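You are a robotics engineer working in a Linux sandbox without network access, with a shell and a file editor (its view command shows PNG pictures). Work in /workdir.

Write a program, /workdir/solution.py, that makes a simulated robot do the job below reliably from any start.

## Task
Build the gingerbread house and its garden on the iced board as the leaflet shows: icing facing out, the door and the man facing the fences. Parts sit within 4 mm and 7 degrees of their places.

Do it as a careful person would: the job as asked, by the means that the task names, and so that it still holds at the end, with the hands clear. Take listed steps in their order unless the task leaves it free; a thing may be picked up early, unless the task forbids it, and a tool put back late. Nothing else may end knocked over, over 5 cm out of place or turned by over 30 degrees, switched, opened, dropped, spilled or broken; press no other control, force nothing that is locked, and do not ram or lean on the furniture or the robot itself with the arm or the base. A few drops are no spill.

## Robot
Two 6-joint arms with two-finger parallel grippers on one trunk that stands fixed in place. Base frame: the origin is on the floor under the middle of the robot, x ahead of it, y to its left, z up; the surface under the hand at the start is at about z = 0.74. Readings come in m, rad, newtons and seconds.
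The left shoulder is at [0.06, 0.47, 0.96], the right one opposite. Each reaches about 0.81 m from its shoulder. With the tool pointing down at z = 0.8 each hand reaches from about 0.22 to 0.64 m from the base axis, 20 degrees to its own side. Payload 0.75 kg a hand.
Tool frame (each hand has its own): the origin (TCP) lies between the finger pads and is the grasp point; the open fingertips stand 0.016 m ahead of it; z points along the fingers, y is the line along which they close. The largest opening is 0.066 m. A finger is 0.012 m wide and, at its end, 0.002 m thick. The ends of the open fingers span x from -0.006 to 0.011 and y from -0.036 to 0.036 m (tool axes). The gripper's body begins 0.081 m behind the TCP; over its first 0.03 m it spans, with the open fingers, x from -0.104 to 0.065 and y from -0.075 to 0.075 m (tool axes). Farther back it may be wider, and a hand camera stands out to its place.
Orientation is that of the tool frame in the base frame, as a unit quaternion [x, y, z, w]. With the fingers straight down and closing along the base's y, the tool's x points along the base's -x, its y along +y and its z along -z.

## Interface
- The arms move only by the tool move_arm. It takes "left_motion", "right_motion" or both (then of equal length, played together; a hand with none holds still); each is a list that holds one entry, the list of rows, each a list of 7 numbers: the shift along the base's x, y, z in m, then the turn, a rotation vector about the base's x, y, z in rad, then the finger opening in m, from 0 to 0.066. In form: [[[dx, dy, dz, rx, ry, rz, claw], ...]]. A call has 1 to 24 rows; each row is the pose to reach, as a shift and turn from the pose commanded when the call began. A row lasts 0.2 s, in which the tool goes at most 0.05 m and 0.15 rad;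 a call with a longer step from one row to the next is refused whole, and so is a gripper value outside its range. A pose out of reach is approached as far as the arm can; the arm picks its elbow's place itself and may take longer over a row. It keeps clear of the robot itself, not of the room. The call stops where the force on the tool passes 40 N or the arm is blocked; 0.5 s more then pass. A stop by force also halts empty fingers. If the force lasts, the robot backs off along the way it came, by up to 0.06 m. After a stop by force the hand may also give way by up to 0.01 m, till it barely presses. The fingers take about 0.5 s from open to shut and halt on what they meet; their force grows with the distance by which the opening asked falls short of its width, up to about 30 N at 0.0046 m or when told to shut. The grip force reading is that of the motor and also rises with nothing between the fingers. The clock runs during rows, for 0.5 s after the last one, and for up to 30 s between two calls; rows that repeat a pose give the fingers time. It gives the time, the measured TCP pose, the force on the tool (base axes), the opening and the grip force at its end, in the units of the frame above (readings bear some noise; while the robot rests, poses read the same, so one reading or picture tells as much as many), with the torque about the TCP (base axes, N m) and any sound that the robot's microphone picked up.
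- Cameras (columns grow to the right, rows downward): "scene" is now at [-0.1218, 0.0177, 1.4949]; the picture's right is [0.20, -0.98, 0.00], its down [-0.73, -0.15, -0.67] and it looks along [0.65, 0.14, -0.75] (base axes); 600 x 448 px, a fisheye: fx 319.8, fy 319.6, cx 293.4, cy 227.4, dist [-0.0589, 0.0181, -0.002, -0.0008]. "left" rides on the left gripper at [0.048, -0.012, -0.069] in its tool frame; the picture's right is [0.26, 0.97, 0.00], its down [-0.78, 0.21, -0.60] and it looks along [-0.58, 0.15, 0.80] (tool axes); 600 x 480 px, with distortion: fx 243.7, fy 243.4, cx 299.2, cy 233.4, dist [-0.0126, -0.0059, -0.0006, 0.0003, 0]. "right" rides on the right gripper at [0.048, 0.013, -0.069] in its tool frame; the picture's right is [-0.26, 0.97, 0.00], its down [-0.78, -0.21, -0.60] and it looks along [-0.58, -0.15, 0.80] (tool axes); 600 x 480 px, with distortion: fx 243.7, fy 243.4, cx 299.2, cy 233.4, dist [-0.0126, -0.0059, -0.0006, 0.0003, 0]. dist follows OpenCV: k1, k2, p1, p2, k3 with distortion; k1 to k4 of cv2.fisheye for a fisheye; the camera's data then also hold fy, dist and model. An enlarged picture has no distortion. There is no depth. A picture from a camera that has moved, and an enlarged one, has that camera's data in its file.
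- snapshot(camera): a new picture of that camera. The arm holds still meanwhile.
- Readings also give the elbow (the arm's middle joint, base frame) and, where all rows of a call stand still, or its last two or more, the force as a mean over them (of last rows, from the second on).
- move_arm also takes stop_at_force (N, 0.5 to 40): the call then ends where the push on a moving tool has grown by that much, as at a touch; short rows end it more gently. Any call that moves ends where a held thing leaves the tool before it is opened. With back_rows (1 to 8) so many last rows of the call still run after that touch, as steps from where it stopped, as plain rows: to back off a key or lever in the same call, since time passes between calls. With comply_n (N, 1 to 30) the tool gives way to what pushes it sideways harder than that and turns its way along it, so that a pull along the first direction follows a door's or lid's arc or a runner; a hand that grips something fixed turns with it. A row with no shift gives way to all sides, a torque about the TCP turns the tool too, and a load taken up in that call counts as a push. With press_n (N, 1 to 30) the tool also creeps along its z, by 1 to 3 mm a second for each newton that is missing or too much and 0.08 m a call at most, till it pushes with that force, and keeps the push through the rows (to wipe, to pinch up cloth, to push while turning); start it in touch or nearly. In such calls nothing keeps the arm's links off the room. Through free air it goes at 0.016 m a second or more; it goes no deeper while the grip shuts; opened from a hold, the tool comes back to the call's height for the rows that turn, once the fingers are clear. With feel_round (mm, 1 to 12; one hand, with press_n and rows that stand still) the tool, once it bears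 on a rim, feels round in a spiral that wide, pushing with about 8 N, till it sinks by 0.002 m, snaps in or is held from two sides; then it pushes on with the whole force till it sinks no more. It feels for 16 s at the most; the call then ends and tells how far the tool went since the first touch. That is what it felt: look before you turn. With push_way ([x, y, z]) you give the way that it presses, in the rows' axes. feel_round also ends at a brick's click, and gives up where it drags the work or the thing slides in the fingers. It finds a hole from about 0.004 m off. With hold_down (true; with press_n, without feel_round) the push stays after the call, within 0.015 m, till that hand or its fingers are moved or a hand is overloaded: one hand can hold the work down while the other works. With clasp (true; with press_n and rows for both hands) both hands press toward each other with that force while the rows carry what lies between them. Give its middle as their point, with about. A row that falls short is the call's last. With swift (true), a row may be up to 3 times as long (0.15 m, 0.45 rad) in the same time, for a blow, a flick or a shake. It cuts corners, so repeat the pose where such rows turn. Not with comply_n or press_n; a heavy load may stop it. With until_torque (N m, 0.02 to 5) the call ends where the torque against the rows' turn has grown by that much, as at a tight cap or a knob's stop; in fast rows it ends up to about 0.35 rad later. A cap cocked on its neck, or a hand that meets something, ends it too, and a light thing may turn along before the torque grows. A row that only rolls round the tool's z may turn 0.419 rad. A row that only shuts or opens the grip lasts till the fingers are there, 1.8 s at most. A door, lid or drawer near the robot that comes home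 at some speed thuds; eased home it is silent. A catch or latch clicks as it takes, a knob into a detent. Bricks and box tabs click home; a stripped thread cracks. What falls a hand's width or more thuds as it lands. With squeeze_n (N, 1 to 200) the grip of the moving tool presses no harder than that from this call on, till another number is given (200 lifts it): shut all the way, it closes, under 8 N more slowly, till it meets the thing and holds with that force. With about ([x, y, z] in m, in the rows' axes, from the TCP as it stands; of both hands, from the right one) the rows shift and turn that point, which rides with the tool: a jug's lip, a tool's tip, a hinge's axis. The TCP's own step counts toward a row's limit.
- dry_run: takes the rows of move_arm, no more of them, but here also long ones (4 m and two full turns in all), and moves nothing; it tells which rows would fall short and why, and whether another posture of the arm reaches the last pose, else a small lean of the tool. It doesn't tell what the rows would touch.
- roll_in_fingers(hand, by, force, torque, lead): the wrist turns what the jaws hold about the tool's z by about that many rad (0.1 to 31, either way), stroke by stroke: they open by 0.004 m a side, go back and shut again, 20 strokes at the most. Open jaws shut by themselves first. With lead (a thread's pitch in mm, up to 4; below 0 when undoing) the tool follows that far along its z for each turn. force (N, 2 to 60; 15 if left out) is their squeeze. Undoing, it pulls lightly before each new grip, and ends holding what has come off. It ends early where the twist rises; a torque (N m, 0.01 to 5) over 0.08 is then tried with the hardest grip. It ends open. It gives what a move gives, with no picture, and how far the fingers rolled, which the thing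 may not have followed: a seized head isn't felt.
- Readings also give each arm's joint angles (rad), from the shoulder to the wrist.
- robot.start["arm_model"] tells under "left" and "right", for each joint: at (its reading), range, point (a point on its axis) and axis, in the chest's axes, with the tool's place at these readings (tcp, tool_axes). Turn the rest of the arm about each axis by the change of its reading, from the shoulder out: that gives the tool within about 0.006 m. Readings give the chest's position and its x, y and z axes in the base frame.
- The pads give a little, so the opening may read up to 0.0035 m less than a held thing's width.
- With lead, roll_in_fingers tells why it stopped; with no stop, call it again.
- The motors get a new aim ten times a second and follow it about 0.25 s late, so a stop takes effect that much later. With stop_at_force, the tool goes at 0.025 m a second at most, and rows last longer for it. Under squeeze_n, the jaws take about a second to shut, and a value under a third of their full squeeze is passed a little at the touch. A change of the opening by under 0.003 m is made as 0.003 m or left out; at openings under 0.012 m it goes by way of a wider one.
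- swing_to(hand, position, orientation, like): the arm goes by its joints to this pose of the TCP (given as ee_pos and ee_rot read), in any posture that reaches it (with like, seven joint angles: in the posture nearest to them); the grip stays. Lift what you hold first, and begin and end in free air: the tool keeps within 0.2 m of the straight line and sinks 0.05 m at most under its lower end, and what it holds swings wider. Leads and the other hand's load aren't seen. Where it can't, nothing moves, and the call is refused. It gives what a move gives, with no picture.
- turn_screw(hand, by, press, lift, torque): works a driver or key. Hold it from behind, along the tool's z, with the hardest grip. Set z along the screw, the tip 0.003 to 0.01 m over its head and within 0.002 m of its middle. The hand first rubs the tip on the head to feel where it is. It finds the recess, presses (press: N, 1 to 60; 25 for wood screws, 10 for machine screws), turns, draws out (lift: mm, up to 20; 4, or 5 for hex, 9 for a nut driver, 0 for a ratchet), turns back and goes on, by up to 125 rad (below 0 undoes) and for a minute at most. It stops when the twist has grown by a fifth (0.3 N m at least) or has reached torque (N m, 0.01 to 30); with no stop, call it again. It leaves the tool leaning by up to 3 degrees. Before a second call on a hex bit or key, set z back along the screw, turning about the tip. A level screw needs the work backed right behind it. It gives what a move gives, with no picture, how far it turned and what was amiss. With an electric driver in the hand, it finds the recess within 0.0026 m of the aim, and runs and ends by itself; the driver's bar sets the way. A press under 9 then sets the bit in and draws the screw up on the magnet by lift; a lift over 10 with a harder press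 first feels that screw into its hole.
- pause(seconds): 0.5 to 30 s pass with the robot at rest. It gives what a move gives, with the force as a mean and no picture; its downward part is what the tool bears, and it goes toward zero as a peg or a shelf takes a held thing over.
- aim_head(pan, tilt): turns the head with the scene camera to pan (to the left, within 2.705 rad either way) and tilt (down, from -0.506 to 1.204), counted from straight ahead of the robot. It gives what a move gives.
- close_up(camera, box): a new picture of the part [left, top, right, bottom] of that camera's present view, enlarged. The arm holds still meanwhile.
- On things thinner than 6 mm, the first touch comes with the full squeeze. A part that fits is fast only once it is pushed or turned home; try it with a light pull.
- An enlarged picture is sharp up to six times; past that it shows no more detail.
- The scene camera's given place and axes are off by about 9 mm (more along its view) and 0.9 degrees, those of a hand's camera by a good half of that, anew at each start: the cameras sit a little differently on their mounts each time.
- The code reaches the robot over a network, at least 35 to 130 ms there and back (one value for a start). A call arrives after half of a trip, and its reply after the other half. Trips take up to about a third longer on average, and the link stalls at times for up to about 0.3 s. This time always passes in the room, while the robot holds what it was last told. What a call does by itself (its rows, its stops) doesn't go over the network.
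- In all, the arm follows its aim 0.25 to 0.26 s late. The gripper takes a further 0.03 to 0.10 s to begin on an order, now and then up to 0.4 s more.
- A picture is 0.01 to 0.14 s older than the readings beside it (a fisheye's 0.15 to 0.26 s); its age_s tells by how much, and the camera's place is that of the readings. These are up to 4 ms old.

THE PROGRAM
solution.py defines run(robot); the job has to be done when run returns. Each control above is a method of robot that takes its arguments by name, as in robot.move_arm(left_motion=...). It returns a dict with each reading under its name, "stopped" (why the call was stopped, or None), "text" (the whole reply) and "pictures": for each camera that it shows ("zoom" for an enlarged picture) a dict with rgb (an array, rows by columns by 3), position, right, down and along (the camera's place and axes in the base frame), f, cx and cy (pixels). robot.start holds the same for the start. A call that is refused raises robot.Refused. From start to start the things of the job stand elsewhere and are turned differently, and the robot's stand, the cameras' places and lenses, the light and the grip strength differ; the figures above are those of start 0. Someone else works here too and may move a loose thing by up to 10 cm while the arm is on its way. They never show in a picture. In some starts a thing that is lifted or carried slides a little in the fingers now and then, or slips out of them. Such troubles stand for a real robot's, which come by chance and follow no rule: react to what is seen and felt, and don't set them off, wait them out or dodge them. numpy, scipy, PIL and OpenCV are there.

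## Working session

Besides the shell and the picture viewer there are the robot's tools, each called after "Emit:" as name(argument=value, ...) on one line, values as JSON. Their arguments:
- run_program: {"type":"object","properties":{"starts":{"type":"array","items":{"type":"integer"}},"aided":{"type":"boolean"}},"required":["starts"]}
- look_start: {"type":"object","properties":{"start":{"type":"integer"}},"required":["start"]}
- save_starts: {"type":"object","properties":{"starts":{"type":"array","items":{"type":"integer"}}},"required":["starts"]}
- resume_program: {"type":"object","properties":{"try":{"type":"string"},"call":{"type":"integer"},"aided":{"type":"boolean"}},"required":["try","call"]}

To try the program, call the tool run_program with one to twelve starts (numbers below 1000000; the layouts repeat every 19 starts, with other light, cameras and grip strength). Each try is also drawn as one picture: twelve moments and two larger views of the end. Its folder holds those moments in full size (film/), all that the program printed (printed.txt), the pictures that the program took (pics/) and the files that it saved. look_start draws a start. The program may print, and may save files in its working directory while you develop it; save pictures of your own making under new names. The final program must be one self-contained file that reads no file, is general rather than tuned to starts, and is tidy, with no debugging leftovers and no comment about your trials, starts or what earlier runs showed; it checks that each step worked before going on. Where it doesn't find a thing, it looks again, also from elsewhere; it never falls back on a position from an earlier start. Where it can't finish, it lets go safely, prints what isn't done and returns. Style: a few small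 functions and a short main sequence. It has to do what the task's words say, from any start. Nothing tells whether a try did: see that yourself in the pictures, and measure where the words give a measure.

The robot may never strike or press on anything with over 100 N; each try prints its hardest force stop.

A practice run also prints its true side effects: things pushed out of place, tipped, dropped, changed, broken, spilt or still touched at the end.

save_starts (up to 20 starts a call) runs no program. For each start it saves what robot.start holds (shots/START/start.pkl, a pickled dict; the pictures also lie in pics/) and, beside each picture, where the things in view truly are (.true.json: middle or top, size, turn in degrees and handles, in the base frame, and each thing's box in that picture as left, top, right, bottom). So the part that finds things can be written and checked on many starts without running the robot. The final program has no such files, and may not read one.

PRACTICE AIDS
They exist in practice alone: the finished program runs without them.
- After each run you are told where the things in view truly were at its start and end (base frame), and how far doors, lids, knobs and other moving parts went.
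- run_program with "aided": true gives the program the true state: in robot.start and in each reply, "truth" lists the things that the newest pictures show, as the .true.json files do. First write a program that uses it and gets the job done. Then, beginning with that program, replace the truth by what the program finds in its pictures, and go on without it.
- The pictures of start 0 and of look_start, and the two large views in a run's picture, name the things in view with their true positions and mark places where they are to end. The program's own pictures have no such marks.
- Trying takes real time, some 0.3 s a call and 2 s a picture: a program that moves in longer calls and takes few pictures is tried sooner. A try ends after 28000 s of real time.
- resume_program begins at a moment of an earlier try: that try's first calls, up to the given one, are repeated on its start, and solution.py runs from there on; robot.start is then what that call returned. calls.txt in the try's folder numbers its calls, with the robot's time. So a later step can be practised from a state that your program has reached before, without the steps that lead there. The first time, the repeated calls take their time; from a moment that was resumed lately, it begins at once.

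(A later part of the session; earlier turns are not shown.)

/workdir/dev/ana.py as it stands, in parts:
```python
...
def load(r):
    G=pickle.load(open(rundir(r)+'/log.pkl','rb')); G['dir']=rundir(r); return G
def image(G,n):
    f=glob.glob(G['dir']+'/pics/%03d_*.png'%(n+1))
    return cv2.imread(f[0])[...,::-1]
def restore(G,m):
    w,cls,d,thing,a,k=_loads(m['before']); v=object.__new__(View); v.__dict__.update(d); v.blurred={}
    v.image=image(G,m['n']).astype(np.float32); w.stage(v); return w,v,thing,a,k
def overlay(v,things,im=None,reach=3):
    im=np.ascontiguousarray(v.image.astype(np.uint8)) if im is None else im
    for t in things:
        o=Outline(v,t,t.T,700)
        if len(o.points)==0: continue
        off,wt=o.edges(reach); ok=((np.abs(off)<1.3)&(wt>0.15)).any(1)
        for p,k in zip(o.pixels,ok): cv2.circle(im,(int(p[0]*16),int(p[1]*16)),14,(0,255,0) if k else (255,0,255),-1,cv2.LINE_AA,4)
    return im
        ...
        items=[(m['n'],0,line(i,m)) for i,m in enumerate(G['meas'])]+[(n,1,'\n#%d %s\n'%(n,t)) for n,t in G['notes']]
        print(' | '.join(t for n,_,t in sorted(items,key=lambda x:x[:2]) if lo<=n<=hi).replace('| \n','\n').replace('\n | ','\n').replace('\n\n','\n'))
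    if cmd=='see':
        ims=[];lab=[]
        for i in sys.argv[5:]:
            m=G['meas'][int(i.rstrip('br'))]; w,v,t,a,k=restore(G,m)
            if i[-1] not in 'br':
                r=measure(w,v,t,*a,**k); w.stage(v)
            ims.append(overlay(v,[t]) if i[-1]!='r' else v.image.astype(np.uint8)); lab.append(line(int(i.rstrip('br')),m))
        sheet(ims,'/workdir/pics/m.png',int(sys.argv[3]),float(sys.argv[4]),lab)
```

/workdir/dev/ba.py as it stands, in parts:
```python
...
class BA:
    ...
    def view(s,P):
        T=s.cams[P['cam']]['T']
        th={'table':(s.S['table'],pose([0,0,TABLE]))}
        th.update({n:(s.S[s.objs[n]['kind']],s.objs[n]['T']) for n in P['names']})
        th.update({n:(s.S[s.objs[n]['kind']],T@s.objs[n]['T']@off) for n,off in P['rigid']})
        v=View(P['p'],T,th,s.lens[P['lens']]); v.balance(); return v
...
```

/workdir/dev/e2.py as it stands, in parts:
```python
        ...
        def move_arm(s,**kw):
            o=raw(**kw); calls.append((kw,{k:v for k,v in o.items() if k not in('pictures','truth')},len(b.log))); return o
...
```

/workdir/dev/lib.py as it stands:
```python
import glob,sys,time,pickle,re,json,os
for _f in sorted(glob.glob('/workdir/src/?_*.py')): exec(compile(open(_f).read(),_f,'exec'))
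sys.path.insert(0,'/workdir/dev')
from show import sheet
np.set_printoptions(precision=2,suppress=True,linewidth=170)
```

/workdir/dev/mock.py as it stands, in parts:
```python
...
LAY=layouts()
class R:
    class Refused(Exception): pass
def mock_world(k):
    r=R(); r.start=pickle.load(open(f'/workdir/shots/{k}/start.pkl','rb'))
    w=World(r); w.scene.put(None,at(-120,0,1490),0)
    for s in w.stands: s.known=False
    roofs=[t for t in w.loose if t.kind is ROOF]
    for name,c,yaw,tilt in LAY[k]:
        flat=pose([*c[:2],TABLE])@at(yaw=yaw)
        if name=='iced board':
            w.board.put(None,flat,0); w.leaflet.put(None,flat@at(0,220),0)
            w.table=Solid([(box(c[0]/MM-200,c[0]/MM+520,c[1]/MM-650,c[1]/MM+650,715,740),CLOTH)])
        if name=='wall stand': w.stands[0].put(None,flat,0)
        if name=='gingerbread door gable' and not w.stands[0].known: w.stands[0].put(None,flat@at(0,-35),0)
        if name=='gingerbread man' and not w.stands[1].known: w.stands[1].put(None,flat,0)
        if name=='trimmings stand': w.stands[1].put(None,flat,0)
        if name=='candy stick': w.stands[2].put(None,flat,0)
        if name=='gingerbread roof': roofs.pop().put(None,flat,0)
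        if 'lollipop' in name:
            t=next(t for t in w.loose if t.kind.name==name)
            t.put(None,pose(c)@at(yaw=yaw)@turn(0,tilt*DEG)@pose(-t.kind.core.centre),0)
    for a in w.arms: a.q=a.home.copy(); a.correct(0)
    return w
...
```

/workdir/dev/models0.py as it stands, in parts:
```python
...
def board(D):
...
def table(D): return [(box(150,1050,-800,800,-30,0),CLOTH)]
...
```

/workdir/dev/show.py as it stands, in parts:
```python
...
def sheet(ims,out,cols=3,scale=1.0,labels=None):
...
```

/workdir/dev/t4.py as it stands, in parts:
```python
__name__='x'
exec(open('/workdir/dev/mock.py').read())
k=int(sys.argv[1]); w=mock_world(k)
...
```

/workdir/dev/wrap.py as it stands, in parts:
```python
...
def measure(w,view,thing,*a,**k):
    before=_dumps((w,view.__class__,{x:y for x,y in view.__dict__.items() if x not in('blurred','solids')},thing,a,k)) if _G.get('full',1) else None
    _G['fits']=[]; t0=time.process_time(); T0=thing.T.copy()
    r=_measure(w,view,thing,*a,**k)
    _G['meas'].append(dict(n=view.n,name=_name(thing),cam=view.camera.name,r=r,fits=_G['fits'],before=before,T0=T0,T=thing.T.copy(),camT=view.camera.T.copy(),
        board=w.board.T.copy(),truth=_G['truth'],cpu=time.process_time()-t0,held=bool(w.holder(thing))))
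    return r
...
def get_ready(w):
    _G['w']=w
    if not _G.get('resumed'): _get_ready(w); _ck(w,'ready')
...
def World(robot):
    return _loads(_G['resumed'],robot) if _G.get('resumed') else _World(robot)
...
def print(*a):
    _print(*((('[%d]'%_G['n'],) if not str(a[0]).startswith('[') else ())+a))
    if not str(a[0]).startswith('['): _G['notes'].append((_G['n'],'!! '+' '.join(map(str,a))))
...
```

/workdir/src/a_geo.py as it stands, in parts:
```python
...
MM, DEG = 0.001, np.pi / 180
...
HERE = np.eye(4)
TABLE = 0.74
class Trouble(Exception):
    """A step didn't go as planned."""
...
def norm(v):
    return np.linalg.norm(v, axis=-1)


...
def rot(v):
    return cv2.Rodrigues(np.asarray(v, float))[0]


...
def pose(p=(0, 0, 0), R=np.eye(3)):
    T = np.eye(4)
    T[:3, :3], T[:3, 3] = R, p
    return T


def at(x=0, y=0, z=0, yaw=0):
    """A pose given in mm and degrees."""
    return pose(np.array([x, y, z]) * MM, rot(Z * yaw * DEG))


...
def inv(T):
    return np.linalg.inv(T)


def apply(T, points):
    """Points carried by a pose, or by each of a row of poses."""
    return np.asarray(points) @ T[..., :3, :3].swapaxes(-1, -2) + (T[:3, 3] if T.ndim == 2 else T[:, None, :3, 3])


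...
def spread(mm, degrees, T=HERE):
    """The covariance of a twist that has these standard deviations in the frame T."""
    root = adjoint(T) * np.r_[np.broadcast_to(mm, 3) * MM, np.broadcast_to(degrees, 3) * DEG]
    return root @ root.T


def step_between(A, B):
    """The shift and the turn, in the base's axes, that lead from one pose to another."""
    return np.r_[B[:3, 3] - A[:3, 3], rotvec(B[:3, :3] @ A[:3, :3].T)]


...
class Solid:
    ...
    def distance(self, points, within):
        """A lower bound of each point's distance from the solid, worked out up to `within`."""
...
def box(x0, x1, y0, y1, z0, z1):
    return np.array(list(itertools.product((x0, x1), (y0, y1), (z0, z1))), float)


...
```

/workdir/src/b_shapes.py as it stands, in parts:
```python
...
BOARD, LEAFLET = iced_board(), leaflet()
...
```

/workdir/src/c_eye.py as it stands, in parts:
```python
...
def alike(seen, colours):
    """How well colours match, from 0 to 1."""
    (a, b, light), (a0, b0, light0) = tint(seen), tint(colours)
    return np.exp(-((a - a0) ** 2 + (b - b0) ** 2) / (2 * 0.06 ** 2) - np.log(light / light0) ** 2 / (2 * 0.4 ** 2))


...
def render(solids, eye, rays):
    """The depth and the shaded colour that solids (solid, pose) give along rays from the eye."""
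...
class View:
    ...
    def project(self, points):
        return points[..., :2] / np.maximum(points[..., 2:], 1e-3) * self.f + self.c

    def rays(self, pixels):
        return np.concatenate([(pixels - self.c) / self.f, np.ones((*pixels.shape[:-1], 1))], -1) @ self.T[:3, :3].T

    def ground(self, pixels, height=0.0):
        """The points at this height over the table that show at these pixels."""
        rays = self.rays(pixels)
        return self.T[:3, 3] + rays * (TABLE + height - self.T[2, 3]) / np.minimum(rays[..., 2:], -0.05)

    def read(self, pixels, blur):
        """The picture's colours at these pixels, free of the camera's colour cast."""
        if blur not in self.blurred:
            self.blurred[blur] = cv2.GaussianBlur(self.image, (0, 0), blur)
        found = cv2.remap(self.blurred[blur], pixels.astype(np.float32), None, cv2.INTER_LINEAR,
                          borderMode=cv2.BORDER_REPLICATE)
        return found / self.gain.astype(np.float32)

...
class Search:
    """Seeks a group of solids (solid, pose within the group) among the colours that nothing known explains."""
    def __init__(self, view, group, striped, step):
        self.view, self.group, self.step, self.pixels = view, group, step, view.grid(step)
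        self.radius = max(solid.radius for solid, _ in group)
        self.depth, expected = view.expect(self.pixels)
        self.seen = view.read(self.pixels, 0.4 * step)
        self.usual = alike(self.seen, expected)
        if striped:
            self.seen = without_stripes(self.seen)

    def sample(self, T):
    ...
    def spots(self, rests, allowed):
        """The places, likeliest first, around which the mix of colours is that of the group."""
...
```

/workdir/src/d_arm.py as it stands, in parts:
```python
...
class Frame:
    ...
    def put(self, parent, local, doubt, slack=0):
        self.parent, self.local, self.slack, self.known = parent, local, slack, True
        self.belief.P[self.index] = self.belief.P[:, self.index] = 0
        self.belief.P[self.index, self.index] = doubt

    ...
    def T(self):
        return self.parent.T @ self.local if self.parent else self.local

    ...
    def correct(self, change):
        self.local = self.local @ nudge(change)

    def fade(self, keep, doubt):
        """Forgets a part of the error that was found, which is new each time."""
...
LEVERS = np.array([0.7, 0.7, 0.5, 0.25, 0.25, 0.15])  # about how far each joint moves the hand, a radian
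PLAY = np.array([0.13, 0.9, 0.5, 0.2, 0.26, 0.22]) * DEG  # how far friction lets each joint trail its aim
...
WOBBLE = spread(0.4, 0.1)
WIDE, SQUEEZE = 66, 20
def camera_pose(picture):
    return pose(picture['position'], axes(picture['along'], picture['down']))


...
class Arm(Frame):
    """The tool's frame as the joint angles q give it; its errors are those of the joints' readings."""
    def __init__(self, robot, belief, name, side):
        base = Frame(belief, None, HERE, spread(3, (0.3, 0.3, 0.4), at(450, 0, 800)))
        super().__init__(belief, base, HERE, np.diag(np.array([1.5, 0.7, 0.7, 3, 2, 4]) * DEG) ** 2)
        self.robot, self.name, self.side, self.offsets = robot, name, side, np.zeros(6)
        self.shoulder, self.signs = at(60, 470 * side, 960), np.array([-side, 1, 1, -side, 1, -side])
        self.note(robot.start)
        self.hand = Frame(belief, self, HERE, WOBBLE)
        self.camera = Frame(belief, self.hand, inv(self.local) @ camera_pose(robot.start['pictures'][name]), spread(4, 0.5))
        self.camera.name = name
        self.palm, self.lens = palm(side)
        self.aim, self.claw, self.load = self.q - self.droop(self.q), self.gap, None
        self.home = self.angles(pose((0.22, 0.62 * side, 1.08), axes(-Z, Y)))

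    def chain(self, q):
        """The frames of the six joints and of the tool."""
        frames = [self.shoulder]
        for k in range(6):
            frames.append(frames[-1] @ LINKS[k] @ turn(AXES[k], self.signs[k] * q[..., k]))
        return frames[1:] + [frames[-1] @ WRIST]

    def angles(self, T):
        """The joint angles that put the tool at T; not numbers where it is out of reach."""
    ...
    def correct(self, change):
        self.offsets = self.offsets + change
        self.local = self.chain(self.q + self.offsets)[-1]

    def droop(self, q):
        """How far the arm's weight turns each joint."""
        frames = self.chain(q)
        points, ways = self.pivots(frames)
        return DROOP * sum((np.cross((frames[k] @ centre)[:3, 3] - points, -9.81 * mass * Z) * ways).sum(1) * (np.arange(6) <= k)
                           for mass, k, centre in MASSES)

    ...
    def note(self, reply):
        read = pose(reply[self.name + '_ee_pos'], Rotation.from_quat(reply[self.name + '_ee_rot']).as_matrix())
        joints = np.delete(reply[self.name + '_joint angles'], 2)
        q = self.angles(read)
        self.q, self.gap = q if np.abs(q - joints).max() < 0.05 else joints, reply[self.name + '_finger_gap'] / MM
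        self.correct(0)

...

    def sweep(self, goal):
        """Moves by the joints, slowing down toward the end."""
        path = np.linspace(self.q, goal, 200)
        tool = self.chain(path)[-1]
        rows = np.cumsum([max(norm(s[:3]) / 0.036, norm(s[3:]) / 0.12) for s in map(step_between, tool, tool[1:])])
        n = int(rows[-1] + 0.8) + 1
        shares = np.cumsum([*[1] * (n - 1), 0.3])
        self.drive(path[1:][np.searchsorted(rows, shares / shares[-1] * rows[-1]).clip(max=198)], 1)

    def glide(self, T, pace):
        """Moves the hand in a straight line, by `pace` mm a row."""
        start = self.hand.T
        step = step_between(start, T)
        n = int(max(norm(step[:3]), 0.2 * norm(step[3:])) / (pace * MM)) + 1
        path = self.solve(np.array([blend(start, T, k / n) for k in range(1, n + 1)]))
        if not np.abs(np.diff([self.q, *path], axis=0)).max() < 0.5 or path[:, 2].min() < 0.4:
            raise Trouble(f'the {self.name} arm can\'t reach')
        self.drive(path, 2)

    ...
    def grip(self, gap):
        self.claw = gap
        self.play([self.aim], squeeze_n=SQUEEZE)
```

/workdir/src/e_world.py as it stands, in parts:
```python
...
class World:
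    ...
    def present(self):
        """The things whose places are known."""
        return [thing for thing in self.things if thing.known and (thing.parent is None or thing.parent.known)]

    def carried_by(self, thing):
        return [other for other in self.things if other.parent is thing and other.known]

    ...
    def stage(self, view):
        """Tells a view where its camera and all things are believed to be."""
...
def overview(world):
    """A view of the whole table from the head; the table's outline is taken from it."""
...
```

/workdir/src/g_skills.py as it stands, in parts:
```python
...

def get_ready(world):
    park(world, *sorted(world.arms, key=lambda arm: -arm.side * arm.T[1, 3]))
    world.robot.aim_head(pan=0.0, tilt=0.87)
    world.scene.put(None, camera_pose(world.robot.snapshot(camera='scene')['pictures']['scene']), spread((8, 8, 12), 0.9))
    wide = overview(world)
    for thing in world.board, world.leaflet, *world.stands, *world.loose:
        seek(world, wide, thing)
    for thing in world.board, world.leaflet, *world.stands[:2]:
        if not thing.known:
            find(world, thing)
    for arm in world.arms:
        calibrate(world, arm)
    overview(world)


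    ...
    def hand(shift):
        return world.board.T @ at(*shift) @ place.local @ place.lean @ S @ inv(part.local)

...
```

```bash
cd /workdir; sed -i "s/r=r,fits=_G\['fits'\]/r=r,fits=list(_G['fits'])/" dev/wrap.py
cat >> dev/ana.py <<'EOF'
class Replay:
    class Refused(Exception): pass
    class End(BaseException): pass
    def __init__(s,G,n=0):
        s.G=G; s.i=next((i for i,c in enumerate(G['calls']) if c[0]>n),0); s.n=n
        s.start=dict(G['start'],pictures={c:dict({k:np.array(v) if isinstance(v,list) else v for k,v in json.load(open(G['dir']+f'/pics/000_{c}.json')).items()},rgb=cv2.imread(G['dir']+f'/pics/000_{c}.png')[...,::-1]) for c in('scene','left','right') if os.path.exists(G['dir']+f'/pics/000_{c}.png')})
    def __getattr__(s,name):
        def call(**kw):
            if s.i>=len(s.G['calls']) or s.G['calls'][s.i][1]!=name: raise Replay.End(name)
            s.n,_,s.kw,o=s.G['calls'][s.i]; s.i+=1
            if 'refused' in o: raise s.Refused(o['refused'])
            o=dict(o); o['pictures']={c:dict(p,rgb=image(s.G,s.n)) for c,p in o['pictures'].items()}; return o
        return call
EOF
cat > dev/t5.py <<'EOF'
__name__='x'
exec(open('/workdir/dev/ana.py').read())
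G=load(sys.argv[1]); r=Replay(G); w=World(r)
_play=Arm.play
def play(s,aims,**k):
    _play(s,aims,**k); print(r.n,s.name[0],len(aims),'aim est-sent',np.degrees(s.aim-aims[-1]),'last step',np.degrees(aims[-1]-aims[-2]) if len(aims)>1 else '',np.round(s.q,2))
Arm.play=play
try: get_ready(w)
except (Replay.End,Replay.Refused) as e: print('end',e)
EOF
timeout 200 python dev/t5.py 7:13; timeout 100 python dev/ana.py 7:13 see 3 0.7 10 11 1 ; cp pics/m.png pics/m2.png; timeout 100 python dev/ana.py 7:8 see 3 0.6 10r 11r 12r 13 21 5r
```

```text
1 l 19 aim est-sent [ 0.76  0.    0.   -0.1  -0.3   0.64] last step [-1.91 -0.82  0.67  0.    0.15 -1.9 ] [-0.74 -0.48  1.96 -0.    1.65 -0.74]
2 r 19 aim est-sent [ 0.18 -0.21  0.39 -0.06 -0.24  0.03] last step [-1.92 -0.86  0.67  0.    0.18 -1.91] [-0.75 -0.46  1.96 -0.01  1.65 -0.75]Traceback (most recent call last):
  File "/workdir/dev/t5.py", line 8, in <module>
    try: get_ready(w)
         ~~~~~~~~~^^^
  File "/workdir/src/g_skills.py", line 57, in get_ready
    seek(world, wide, thing)
    ~~~~^^^^^^^^^^^^^^^^^^^^
  File "/workdir/src/e_world.py", line 162, in seek
    view = world.picture(wide.camera, spot[None], 1.5 * search.radius)
  File "/workdir/src/e_world.py", line 65, in picture
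    reply = self.robot.close_up(camera=camera.name, box=[int(v) for v in (*(middle - half), *(middle + half))])
  File "<string>", line 51, in call
  File "<string>", line 9, in image
IndexError: list index out of range
Traceback (most recent call last):
  File "/workdir/dev/ana.py", line 35, in <module>
    m=G['meas'][int(i.rstrip('br'))]; w,v,t,a,k=restore(G,m)
                                                ~~~~~~~^^^^^
  File "/workdir/dev/ana.py", line 12, in restore
    v.image=image(G,m['n']).astype(np.float32); w.stage(v); return w,v,thing,a,k
            ~~~~~^^^^^^^^^^
  File "/workdir/dev/ana.py", line 9, in image
    return cv2.imread(f[0])[...,::-1]
                      ~^^^
IndexError: list index out of range
```

View /workdir/pics/m2.png

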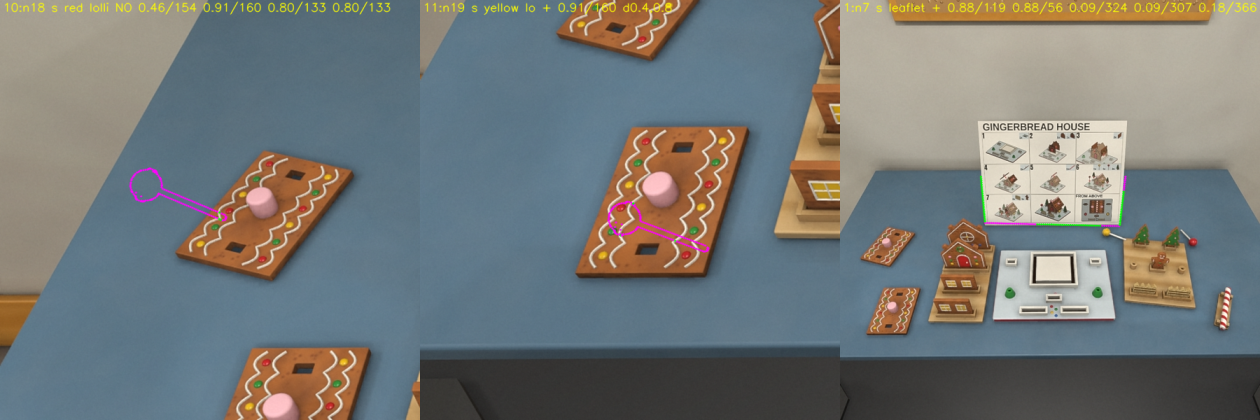

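View /workdir/pics/m.png

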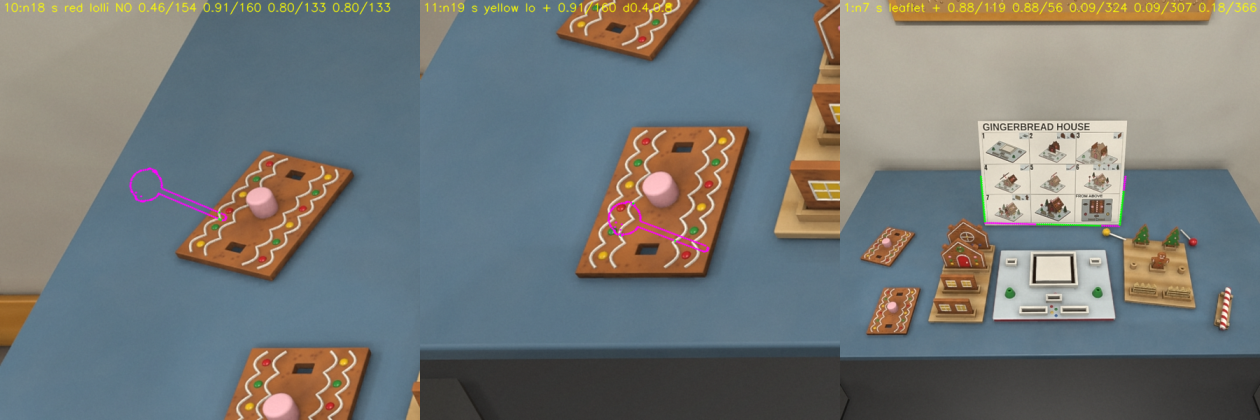

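```bash
cd /workdir; ls runs/007_start13/pics | grep png | tr '\n' ' '; awk '{printf "%s:%s ",$1,$4}' runs/007_start13/calls.txt; echo; ls runs/007_start0/pics | grep png | tr '\n' ' '; awk '{printf "%s:%s ",$1,$4}' runs/007_start0/calls.txt; cat runs/007_start13/pics/006_zoom.json | head -c 600; du -sh runs/007_start0; df -h /workdir | tail -1
```

```text
000_left.png 000_right.png 000_scene.png 005_scene.png 006_zoom.png 007_zoom.png 008_zoom.png 009_zoom.png 010_zoom.png 011_zoom.png 012_zoom.png 014_zoom.png 015_zoom.png 016_zoom.png 017_zoom.png 019_zoom.png 020_zoom.png 021_zoom.png 022_zoom.png 026_zoom.png 027_zoom.png 030_zoom.png 031_zoom.png 1:move_arm 2:move_arm 3:aim_head 4:snapshot 5:close_up 6:close_up 7:close_up 8:close_up 9:close_up 10:close_up 11:close_up 12:close_up 13:close_up 14:close_up 15:close_up 16:close_up 17:close_up 18:close_up 19:close_up 20:move_arm 21:close_up 22:close_up 23:move_arm 24:close_up 25:close_up 26:move_arm 
000_left.png 000_right.png 000_scene.png 005_scene.png 006_zoom.png 007_zoom.png 008_zoom.png 009_zoom.png 010_zoom.png 011_zoom.png 012_zoom.png 014_zoom.png 015_zoom.png 016_zoom.png 018_zoom.png 019_zoom.png 020_zoom.png 023_zoom.png 024_zoom.png 027_zoom.png 028_zoom.png 034_zoom.png 037_zoom.png 041_zoom.png 045_zoom.png 046_zoom.png 049_zoom.png 050_zoom.png 056_zoom.png 059_zoom.png 061_zoom.png 064_zoom.png 1:move_arm 2:move_arm 3:aim_head 4:snapshot 5:close_up 6:close_up 7:close_up 8:close_up 9:close_up 10:close_up 11:close_up 12:close_up 13:close_up 14:close_up 15:close_up 16:close_up 17:close_up 18:move_arm 19:close_up 20:close_up 21:move_arm 22:close_up 23:close_up 24:move_arm 25:move_arm 26:move_arm 27:close_up 28:move_arm 29:close_up 30:move_arm 31:move_arm 32:close_up 33:move_arm 34:move_arm 35:close_up 36:close_up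 37:move_arm 38:close_up 39:close_up 40:move_arm 41:move_arm 42:move_arm 43:close_up 44:move_arm 45:close_up 46:move_arm 47:close_up 48:move_arm 49:close_up {"position": [-0.1214, 0.0001, 1.4927], "right": [0.0008, -1.0, 0.0], "down": [-0.7628, -0.0006, -0.6467], "along": [0.6467, 0.0005, -0.7628], "f": 284.1, "cx": 300.7, "cy": 348.6, "age_s": 0.217}17M	runs/007_start0
/dev/vda        252G  2.8G   79G   4% /
```

```bash
cd /workdir; timeout 60 python - <<'EOF'
t=open('dev/ana.py').read()
a=t.index("def image"); b=t.index("def restore")
t=t[:a]+'''def image(G,n):
    if 'files' not in G:
        fs=sorted((f for f in glob.glob(G['dir']+'/pics/*.png') if not os.path.basename(f).startswith('000')),key=lambda f:int(os.path.basename(f).split('_')[0]))
        ns=[c[0] for c in G['calls'] if c[3].get('pictures')]
        if len(ns)!=len(fs): print('picture count',len(ns),len(fs))
        G['files']=dict(zip(ns[::-1],fs[::-1]))
    return cv2.imread(G['files'][n])[...,::-1]
'''+t[b:]
t=t.replace("print(' | '.join(t for n,_,t in sorted(items,key=lambda x:x[:2]) if lo<=n<=hi).replace('| \\n','\\n').replace('\\n | ','\\n').replace('\\n\\n','\\n'))",
"print(re.sub(r'( \\| )?\\n( \\| )?\\n?','\\n',' | '.join(t for n,_,t in sorted(items,key=lambda x:x[:2]) if lo<=n<=hi)))")
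open('dev/ana.py','w').write(t)
EOF
timeout 200 python dev/t5.py 7:13; timeout 100 python dev/ana.py 7:13 see 3 0.7 10 11 1 ; cp pics/m.png pics/m2.png; timeout 100 python dev/ana.py 7:8 see 3 0.6 10r 11r 12r 13 21 5r
```

```text
1 l 19 aim est-sent [ 0.76  0.    0.   -0.1  -0.3   0.64] last step [-1.91 -0.82  0.67  0.    0.15 -1.9 ] [-0.74 -0.48  1.96 -0.    1.65 -0.74]
2 r 19 aim est-sent [ 0.18 -0.21  0.39 -0.06 -0.24  0.03] last step [-1.92 -0.86  0.67  0.    0.18 -1.91] [-0.75 -0.46  1.96 -0.01  1.65 -0.75]
20 l 18 aim est-sent [-0.06  0.36  0.22 -0.09  0.72  0.28] last step [ 1.24  0.44  0.04  0.42 -0.79  0.24] [ 0.69  0.05  2.02  0.49  0.74 -0.45]
23 l 23 aim est-sent [ 0.    0.55 -0.63 -0.18  1.49 -0.25] last step [ 0.19  0.29 -0.46 -0.38  0.15  1.89] [ 1.03  0.57  1.19 -0.18  1.04  2.82]
26 l 24 aim est-sent [-0.05  0.   -3.16  0.65  2.49 -0.67] last step [ 0.37  0.4  -0.42 -0.66  0.5  -5.65] [ 1.19  0.77  0.93 -0.45  1.31  0.33]
end row 1 steps farther than a row can; nothing moved
```

View /workdir/pics/m2.png

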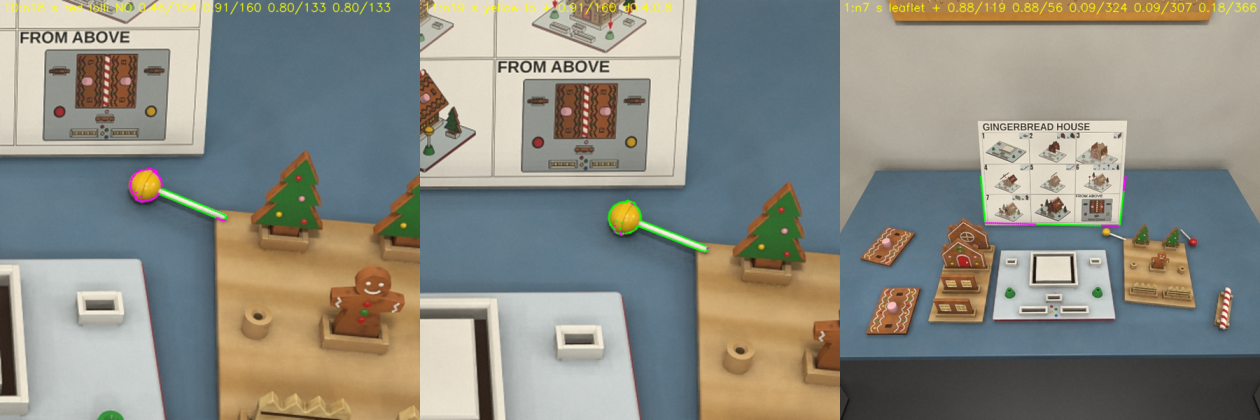

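View /workdir/pics/m.png

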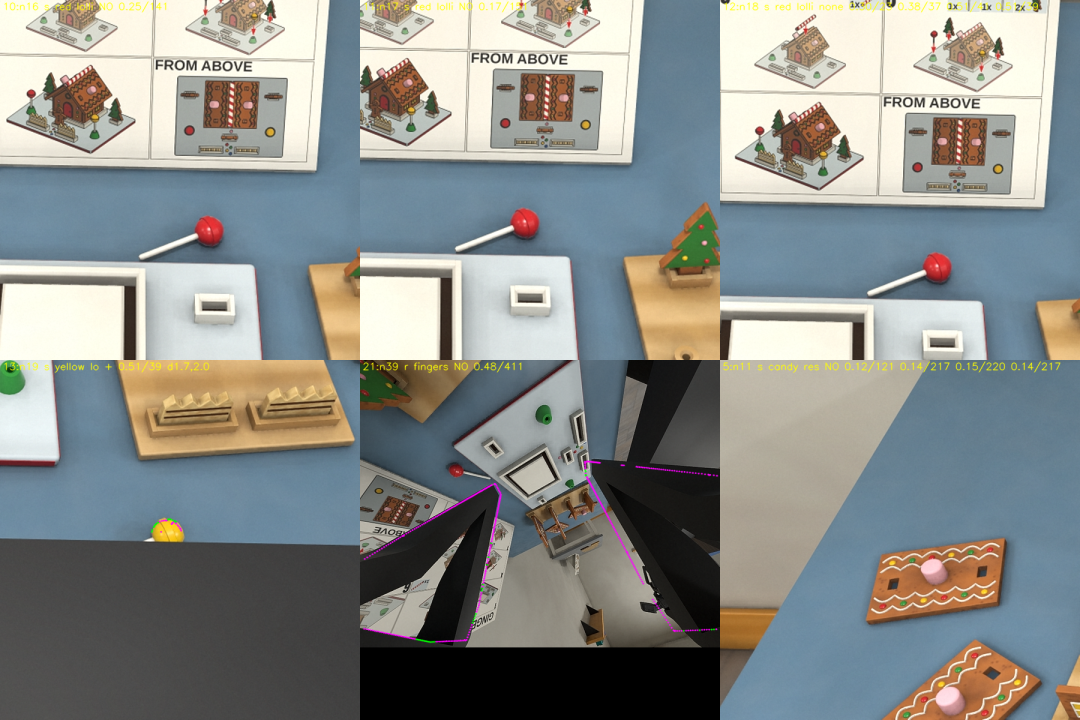

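```bash
cd /workdir; cat > dev/t5.py <<'EOF'
__name__='x'
exec(open('/workdir/dev/ana.py').read())
for run in sys.argv[1:]:
  G=load(run); r=Replay(G); w=World(r)
  for arm in w.arms:
    # dead-reckoned command: sum of all rows, from the start pose
    C=arm.chain(arm.aim)[-1]; print(run,arm.name)
    for n,name,kw,o in G['calls']:
        if name!='move_arm' or arm.name+'_motion' not in kw or 'refused' in o: continue
        rows=np.array(kw[arm.name+'_motion'][0]); f=lambda row:pose(C[:3,3]+row[:3],rot(row[3:6])@C[:3,:3])
        prev=arm.angles(f(rows[-2])) if len(rows)>1 else None; C=f(rows[-1]); a=arm.angles(C); arm.note(o)
        print(n,len(rows),'q-cmd-droop+play',np.degrees(arm.q-a-arm.droop(arm.q)+PLAY*np.sign(a-prev)),'step',np.degrees(a-prev).round(1),'q',arm.q.round(1),'dp',(step_between(C,arm.chain(arm.q)[-1])[:3]*1000).round(),o['time'])
EOF
timeout 200 python dev/t5.py 7:13 7:0
```

```text
7:13 left
1 19 q-cmd-droop+play [ 0.76 -0.96  0.71 -0.5  -0.3   0.64] step [-1.9 -0.8  0.7 -0.   0.1 -1.9] q [-0.7 -0.5  2.  -0.   1.6 -0.7] dp [ 2. -1. -4.] 4.5
20 18 q-cmd-droop+play [-0.03  0.69 -0.2  -0.41  0.53  0.89] step [ 1.2  0.4  0.   0.4 -0.8  0.2] q [ 0.7  0.   2.   0.5  0.7 -0.4] dp [ 0.  2. -4.] 33.0
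23 23 q-cmd-droop+play [-0.04 -0.17  0.7   0.09 -0.61  0.05] step [ 0.2  0.3 -0.5 -0.3  0.2  1.8] q [ 1.   0.6  1.2 -0.2  1.   2.8] dp [ -2.   4. -12.] 39.1
26 24 q-cmd-droop+play [ 0.01  0.51 -0.95 -0.07  0.7   0.16] step [ 0.4  0.4 -0.5 -0.7  0.6 -5.7] q [ 1.2  0.8  0.9 -0.5  1.3  0.3] dp [ -1.   2. -11.] 45.2
7:13 right
2 19 q-cmd-droop+play [ 0.18 -0.21  0.39 -0.06 -0.24  0.03] step [-1.9 -0.9  0.7  0.   0.2 -1.9] q [-0.8 -0.5  2.  -0.   1.6 -0.8] dp [ 2. -2. -5.] 8.9
7:0 left
2 20 q-cmd-droop+play [ 0.22 -0.69  0.97  0.09 -0.67 -0.03] step [-2.1 -0.8  0.8  0.  -0.1 -2.1] q [-0.7 -0.5  2.  -0.   1.6 -0.8] dp [ 1. -1. -6.] 8.2
18 21 q-cmd-droop+play [ 0.35  0.49 -0.52 -0.42 -0.12  0.86] step [ 0.8  0.5 -0.2  0.3 -0.4  0.2] q [ 0.7  0.4  1.5  0.4  0.9 -0.4] dp [ -3.   2. -10.] 28.7
21 24 q-cmd-droop+play [-0.02  0.12 -0.06  0.13  0.02 -0.28] step [ 0.1  0.3 -0.4 -0.3  0.1  1.8] q [ 0.9  0.8  0.8 -0.1  1.1  2.7] dp [ -1.   2. -14.] 34.9
24 24 q-cmd-droop+play [ 0.04  0.24 -0.29  0.15  0.16 -0.28] step [ 0.1 -0.3  0.9 -2.  -0.5 -3.4] q [ 1.   0.7  1.3 -1.1  0.8  0.9] dp [ -0.   2. -26.] 40.7
25 24 q-cmd-droop+play [-0.19  0.25  0.03 -1.41 -0.19  1.31] step [ 0.2 -0.3  1.3 -2.7 -0.6 -4.5] q [ 1.1  0.6  1.8 -2.2  0.6 -0.8] dp [  1.   2. -22.] 46.1
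26 6 q-cmd-droop+play [-0.22  0.27  0.07 -1.4   0.    0.95] step [ 0.1 -0.1  0.3 -0.7 -0.2 -1.1] q [ 1.1  0.5  1.9 -2.4  0.5 -1.2] dp [  1.   3. -21.] 47.8
28 16 q-cmd-droop+play [ 0.1   0.09  0.28 -0.25 -0.46 -0.11] step [-0.2  0.1 -0.6  2.2  0.2 -1.2] q [ 0.8  0.6  1.2  0.1  0.7 -2.6] dp [ -3.   2. -13.] 51.8
30 24 q-cmd-droop+play [ 0.3   0.11  0.15 -0.31 -0.47  0.41] step [-0.1 -0.1  0.3  1.  -0.2  5.8] q [ 0.8  0.6  1.4  0.5  0.6 -0.2] dp [ -4.  -1. -25.] 57.4
31 17 q-cmd-droop+play [-0.    0.26 -0.09  0.67  0.   -0.56] step [-0.  -0.   0.1  0.2 -0.   1.2] q [0.7 0.6 1.5 0.8 0.6 1.4] dp [ -3.  -1. -24.] 61.6
33 24 q-cmd-droop+play [ 0.59 -0.89  1.07 -0.25 -0.69  0.3 ] step [-1.3 -0.9  0.4 -0.7  0.9 -1.9] q [-0.8 -0.5  2.   0.   1.6 -0.7] dp [ 3. -1. -6.] 67.2
7:0 right
1 15 q-cmd-droop+play [ 0.63 -0.27  0.03  0.21  0.01  0.51] step [-1.9 -1.   0.7  0.   0.3 -1.9] q [-0.7 -0.5  2.  -0.   1.7 -0.7] dp [ 4. -0. -3.] 3.6
34 16 q-cmd-droop+play [ 0.24  0.42 -0.16 -0.03 -0.46 -0.09] step [ 1.   0.5 -0.1  0.5 -0.6 -0. ] q [ 0.4  0.2  1.9  0.6  0.9 -0.8] dp [-3. -2. -8.] 71.1
37 24 q-cmd-droop+play [-0.06 -0.07  0.19  0.04 -0.12 -0.06] step [ 0.2  0.3 -0.6 -0.4  0.2  1.9] q [ 0.8  0.7  0.9 -0.1  1.3  2.6] dp [ -1.  -3. -11.] 77.0
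40 24 q-cmd-droop+play [ 0.09  0.42 -0.51 -0.05  0.54  0.22] step [ 0.3 -0.5  1.4 -1.8 -1.  -6. ] q [ 0.9  0.6  1.4 -0.7  1.   0.3] dp [ -1.  -2. -22.] 82.6
41 24 q-cmd-droop+play [ 0.1   0.11  0.28 -1.22 -0.31  1.5 ] step [ 0.3 -0.5  1.4 -1.8 -1.  -6. ] q [ 1.   0.4  1.9 -1.3  0.6 -1.8] dp [ -1.  -1. -18.] 88.0
42 11 q-cmd-droop+play [-0.32  0.96 -0.46 -0.73 -0.44  0.96] step [0. 0. 0. 0. 0. 0.] q [ 1.1  0.3  2.1 -1.6  0.4 -2.7] dp [  0.  -1. -15.] 90.8
44 18 q-cmd-droop+play [ 0.2  -0.17  0.5  -0.34 -0.47 -0.18] step [-0.4  0.5 -1.4  1.8  1.  -0. ] q [ 0.7  0.7  0.9 -0.1  1.3 -2.7] dp [ -3.  -1. -11.] 95.1
46 15 q-cmd-droop+play [ 0.   -0.08  0.34 -0.73  0.13  0.78] step [ 0.5 -0.5  1.6 -1.9 -0.9  3.8] q [ 1.1  0.4  2.  -1.3  0.7 -0.1] dp [  0.  -4. -14.] 98.9
48 24 q-cmd-droop+play [ 0.42 -0.59  0.49 -0.2  -0.57  0.36] step [-1.6 -0.7 -0.1  1.1  0.9 -0.6] q [-0.8 -0.5  2.   0.   1.6 -0.8] dp [  0.   0. -10.] 104.4
```

```bash
cd /workdir; timeout 100 python - <<'EOF'
def sub(f,a,b,n=1):
    t=open('src/'+f).read(); assert t.count(a)>=1,(f,a); open('src/'+f,'w').write(t.replace(a,b) if n==0 else t.replace(a,b,n))
sub('d_arm.py',"        self.aim, self.claw, self.load = self.q - self.droop(self.q), self.gap, None\n",
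"        self.aim, self.bias, self.claw, self.load = self.q - self.droop(self.q), np.zeros(6), min(self.gap, WIDE), None\n")
t=open('src/d_arm.py').read()
a=t.index("    def play("); b=t.index("    def sweep")
t=t[:a]+'''    def play(self, aims, learn=False, **options):
        """Sends rows that aim at these joint angles. bias is by how much the joints miss what the model of their
        play and droop foretells; it is learnt from where they stop."""
        before, start, tool = self.q, self.chain(self.aim - self.bias)[-1], self.chain(aims - self.bias)[-1]
        rows = [[*map(float, step_between(start, T)), float(self.claw * MM)] for T in tool]
        reply = self.robot.move_arm(**{self.name + '_motion': [rows]}, **options)
        self.note(reply)
        free, moved = self.q - self.droop(self.q), self.q - before
        trailing = learn & (np.abs(moved) > 0.06 * DEG) & (moved * (aims[-1] - free) > 0)
        self.aim = np.where(trailing, free + PLAY * np.sign(moved), np.clip(aims[-1], free - PLAY, free + PLAY))
        self.bias = np.clip(self.bias + self.aim - aims[-1], -2 * DEG, 2 * DEG)
        self.hand.fade(np.exp(-np.abs(moved) @ LEVERS / 0.15), WOBBLE)
        if reply['stopped']:
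            self.aim, self.bias = free, np.zeros(6)
            raise Trouble(f'the {self.name} arm stopped: {reply["stopped"]}')

    def drive(self, path, slow):
        """Goes through these joint angles, one a row, aiming past them by what friction and weight take away.
        The first rows only take up the joints' play."""
        def past(q, step, aim):
            return np.where(np.abs(step) > 0.01 * DEG, q - self.droop(q) + PLAY * np.sign(step), aim)

        aims = [past(self.q, path[0] - self.q, self.aim)] * (1 + slow)
        for last, q in itertools.pairwise([self.q, *path]):
            aims.append(past(q, q - last, aims[-1]))
        for chunk in np.array_split(aims, (len(aims) + 23) // 24):
            self.play(chunk, slow)

'''+t[b:]
t=t.replace("clip(max=198)], 1)","clip(max=198)], False)").replace("self.drive(path, 2)","self.drive(path, True)")
t=t.replace("norm(s[:3]) / 0.036, norm(s[3:]) / 0.12","norm(s[:3]) / 0.034, norm(s[3:]) / 0.11").replace("self.play([self.aim], squeeze_n","self.play(self.aim[None], squeeze_n")
open('src/d_arm.py','w').write(t)
sub('c_eye.py',"""        self.usual = alike(self.seen, expected)
""","""        self.usual = alike(self.seen, expected)
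        printed = [(solid, T) for solid, T in view.solids.values() if solid is LEAFLET.look]
        self.usual[render(printed, view.T[:3, 3], view.rays(self.pixels.reshape(-1, 2)))[0].reshape(self.depth.shape) <= self.depth.clip(max=8)] = 1
""")
EOF
cat > dev/t6.py <<'EOF'
__name__='x'
exec(open('/workdir/dev/ana.py').read()); exec(open('/workdir/dev/mock.py').read().split('class R:')[0].split('\n',1)[1])
def pic(d,name):
    p={k:np.array(v) if isinstance(v,list) else v for k,v in json.load(open(f'{d}/pics/{name}.json')).items()}
    p['rgb']=cv2.imread(f'{d}/pics/{name}.png')[...,::-1]; return p
class Fake:
    class Refused(Exception): pass
    def __init__(s,k):
        d=f'/workdir/runs/004_start{k}'; s.start=pickle.load(open(f'/workdir/shots/{k%19}/start.pkl','rb'))
        s.scene=pic(d,'004_scene'); s.z=[pic(d,'00%d_zoom'%i) for i in(5,7,6)]; s.start['pictures']['scene']=s.scene; s.n=0
    def close_up(s,camera,box):
        s.n+=1; p=s.scene; K=np.array([[p['f'],0,p['cx']],[0,p['fy'],p['cy']],[0,0,1]])
        e=np.array([(x,y) for x in (box[0],(box[0]+box[2])/2,box[2]) for y in (box[1],(box[1]+box[3])/2,box[3])],float)
        u=cv2.fisheye.undistortPoints(e[:,None],K,p['dist'])[:,0]; lo,hi=u.min(0),u.max(0); f=600/(hi-lo).max(); size=((hi-lo)*f).astype(int)
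        g=np.stack(np.meshgrid(np.arange(size[0]),np.arange(size[1])),-1)/f+lo
        m=cv2.fisheye.distortPoints(g.reshape(-1,1,2),K,p['dist']).reshape(g.shape).astype(np.float32)
        im=cv2.remap(np.ascontiguousarray(p['rgb']),m,None,cv2.INTER_CUBIC)
        for z in s.z:
            m=(g*z['f']+(z['cx'],z['cy'])).astype(np.float32); ok=((m>1)&(m<np.array(z['rgb'].shape[1::-1])-2)).all(-1)
            im[ok]=cv2.remap(cv2.GaussianBlur(z['rgb'],(0,0),max(0.1,0.3*z['f']/f)),m,None,cv2.INTER_CUBIC)[ok]
        s.last=im; return dict(pictures=dict(zoom=dict(rgb=im,f=f,cx=-lo[0]*f,cy=-lo[1]*f)))
def setup(k):
    r=Fake(k); w=World(r)
    for a in w.arms: a.q=a.home.copy(); a.correct(0)
    w.scene.put(None,camera_pose(r.scene),spread((8,8,12),0.9)); return r,w
_fit=fit; FITS=[]
def fit(*a,**k):
    m=_fit(*a,**k); FITS.append(m); return m
if sys.argv[0].endswith('t6.py'):
  ims=[]
  for k in map(int,sys.argv[1:]):
    r,w=setup(k); t0=time.time(); out=[]
    _seek=seek
    def seek(w,wide,t,*a):
        n=r.n; FITS.clear(); ok=_seek(w,wide,t,*a); out.append('%s%s:%d(%s)'%(t.kind.name[:4],'' if ok else '-MISS',r.n-n,'%.2f/%d'%FITS[-1][2:4] if FITS else '')); return ok
    wide=survey(w); seek=_seek
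    L=LAY[k%19]; b=next(c for n,c,*_ in L if n=='iced board'); err=[]
    for t in w.present():
        cs=[c for n,c,*_ in L if t.kind.name in n]
        if cs:
            e=min(norm(apply(at(yaw=-90)@inv(w.board.T)@t.T,t.kind.core.centre)+(*b[:2],TABLE)-c) for c in cs)/MM
            if e>8: err.append('%s %.0f'%(t.kind.name,e))
    print(k%19,' '.join(out),'ERR',err,'%.0fs'%(time.time()-t0),flush=True)
    w.stage(wide); ims.append(overlay(wide,w.present()))
  sheet(ims,'/workdir/pics/m%s.png'%sys.argv[1],3)
EOF
timeout 60 python - <<'EOF'
t=open('/workdir/src/g_skills.py').read()
t=t.replace('''    wide = overview(world)
    for thing in world.board, world.leaflet, *world.stands, *world.loose:
        seek(world, wide, thing)
''','''    survey(world)
''').replace('''def get_ready(world):''','''def survey(world):
    """Seeks all things from the head, large ones first, and once more those that were missed."""
    wide = overview(world)
    for tries in 2, 4:
        for thing in sorted((world.board, world.leaflet, *world.stands, *world.loose), key=lambda thing: -thing.kind.core.radius):
            if not thing.known:
                seek(world, wide, thing, tries)
    return wide


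def get_ready(world):''')
open('/workdir/src/g_skills.py','w').write(t)
EOF
(timeout 550 python dev/t6.py 19 20 21 22 23 24 > /tmp/a.txt 2>&1 &  timeout 550 python dev/t6.py 25 26 27 28 29 30 > /tmp/b.txt 2>&1; wait); cat /tmp/a.txt /tmp/b.txt
```

```text
0 leaf-MISS:2(0.26/187) iced:1(0.85/450) wall:2(0.78/439) trim:1(0.74/450) roof:1(0.87/450) roof:1(0.79/450) cand:1(0.74/202) red -MISS:2(0.23/121) yell:1(0.78/120) leaf:1(0.93/126) red -MISS:4() ERR [] 14s
1 leaf-MISS:2(0.18/192) iced:1(0.88/450) wall:1(0.85/318) trim:1(0.84/388) roof:1(0.91/450) roof:1(0.84/450) cand:1(0.67/144) red :1(0.82/97) yell:1(0.83/139) leaf:1(0.91/129) ERR [] 9s
2 leaf:1(0.79/56) iced:1(0.90/450) wall-MISS:2(0.11/450) trim:1(0.86/416) roof-MISS:2(0.14/450) roof-MISS:2(0.14/450) cand:1(0.79/191) red :2(0.74/107) yell:1(0.80/118) wall:2(0.79/370) roof:1(0.92/450) roof:1(0.86/450) ERR [] 14s
Traceback (most recent call last):
  File "/workdir/dev/t6.py", line 32, in <module>
    r,w=setup(k); t0=time.time(); out=[]
        ~~~~~^^^
  File "/workdir/dev/t6.py", line 23, in setup
    r=Fake(k); w=World(r)
  File "/workdir/dev/t6.py", line 10, in __init__
    s.scene=pic(d,'004_scene'); s.z=[pic(d,'00%d_zoom'%i) for i in(5,7,6)]; s.start['pictures']['scene']=s.scene; s.n=0
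            ~~~^^^^^^^^^^^^^^^
  File "/workdir/dev/t6.py", line 4, in pic
    p={k:np.array(v) if isinstance(v,list) else v for k,v in json.load(open(f'{d}/pics/{name}.json')).items()}
                                                                       ~~~~^^^^^^^^^^^^^^^^^^^^^^^^^
FileNotFoundError: [Errno 2] No such file or directory: '/workdir/runs/004_start22/pics/004_scene.json'
6 leaf:1(0.82/76) iced:1(0.88/450) wall-MISS:2(0.09/450) trim:1(0.80/424) roof-MISS:2(0.17/450) roof-MISS:2(0.17/450) cand:1(0.66/200) red :2(0.87/134) yell:1(0.88/153) wall-MISS:2(0.10/353) roof:3(0.88/450) roof:3(0.83/450) ERR [] 22s
Traceback (most recent call last):
  File "/workdir/dev/t6.py", line 32, in <module>
    r,w=setup(k); t0=time.time(); out=[]
        ~~~~~^^^
  File "/workdir/dev/t6.py", line 23, in setup
    r=Fake(k); w=World(r)
  File "/workdir/dev/t6.py", line 10, in __init__
    s.scene=pic(d,'004_scene'); s.z=[pic(d,'00%d_zoom'%i) for i in(5,7,6)]; s.start['pictures']['scene']=s.scene; s.n=0
            ~~~^^^^^^^^^^^^^^^
  File "/workdir/dev/t6.py", line 4, in pic
    p={k:np.array(v) if isinstance(v,list) else v for k,v in json.load(open(f'{d}/pics/{name}.json')).items()}
                                                                       ~~~~^^^^^^^^^^^^^^^^^^^^^^^^^
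FileNotFoundError: [Errno 2] No such file or directory: '/workdir/runs/004_start26/pics/004_scene.json'
```

```bash
cd /workdir; timeout 60 python - <<'EOF'
t=open('dev/t6.py').read()
t=t.replace("s.scene=pic(d,'004_scene'); s.z=[pic(d,'00%d_zoom'%i) for i in(5,7,6)];","fs=sorted(os.path.basename(f)[:-4] for f in glob.glob(d+'/pics/*.png'))[3:]; s.scene=pic(d,fs[0]); s.z=[pic(d,fs[i]) for i in(1,3,2)];")
open('dev/t6.py','w').write(t)
EOF
cat > dev/t7.py <<'EOF'
exec(open('/workdir/dev/t6.py').read())
ims=[]
for k,idx in ((25,2),(19,-2)):
    r,w=setup(k); wide=overview(w); seek(w,wide,w.board); seek(w,wide,w.leaflet)
    if idx<0:
        for t in w.stands: seek(w,wide,t,4)
    thing=w.things[idx]; print(thing.kind.name,wide.gain)
    members=[thing,*w.carried_by(thing)]; group=[(m.kind.look,HERE if m is thing else m.local) for m in members]
    w.stage(wide); s=Search(wide,group,False,2); ground=wide.ground(s.pixels)
    on=w.table.distance(ground.reshape(-1,3),0.3).reshape(ground.shape[:2])<0.02+2*thing.kind.core.centre[2]
    im=overlay(wide,w.present())
    for i,p in enumerate(s.spots(thing.kind.rests,on)[:6]):
        u=wide.project(apply(inv(wide.T),p)); cv2.putText(im,str(i),tuple(u.astype(int)),0,0.5,(255,0,0),2)
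    ims+= [im,cv2.resize((np.dstack([s.usual,s.usual,on])*255).astype(np.uint8),im.shape[1::-1])]
    print(np.unique(np.vstack([g.colours for g,_ in group]),axis=0).tolist())
sheet(ims,'/workdir/pics/m.png',2)
EOF
timeout 200 python dev/t7.py
```

```text
wall stand [1.06 1.03 0.94]
[[45.0, 95.0, 180.0], [45.0, 130.0, 48.0], [110.0, 80.0, 50.0], [178.0, 104.0, 55.0], [185.0, 28.0, 35.0], [205.0, 165.0, 108.0], [220.0, 170.0, 25.0], [236.0, 228.0, 214.0], [238.0, 175.0, 190.0]]
red lollipop [1.03 1.02 0.93]
[[185.0, 28.0, 35.0], [236.0, 228.0, 214.0]]
```

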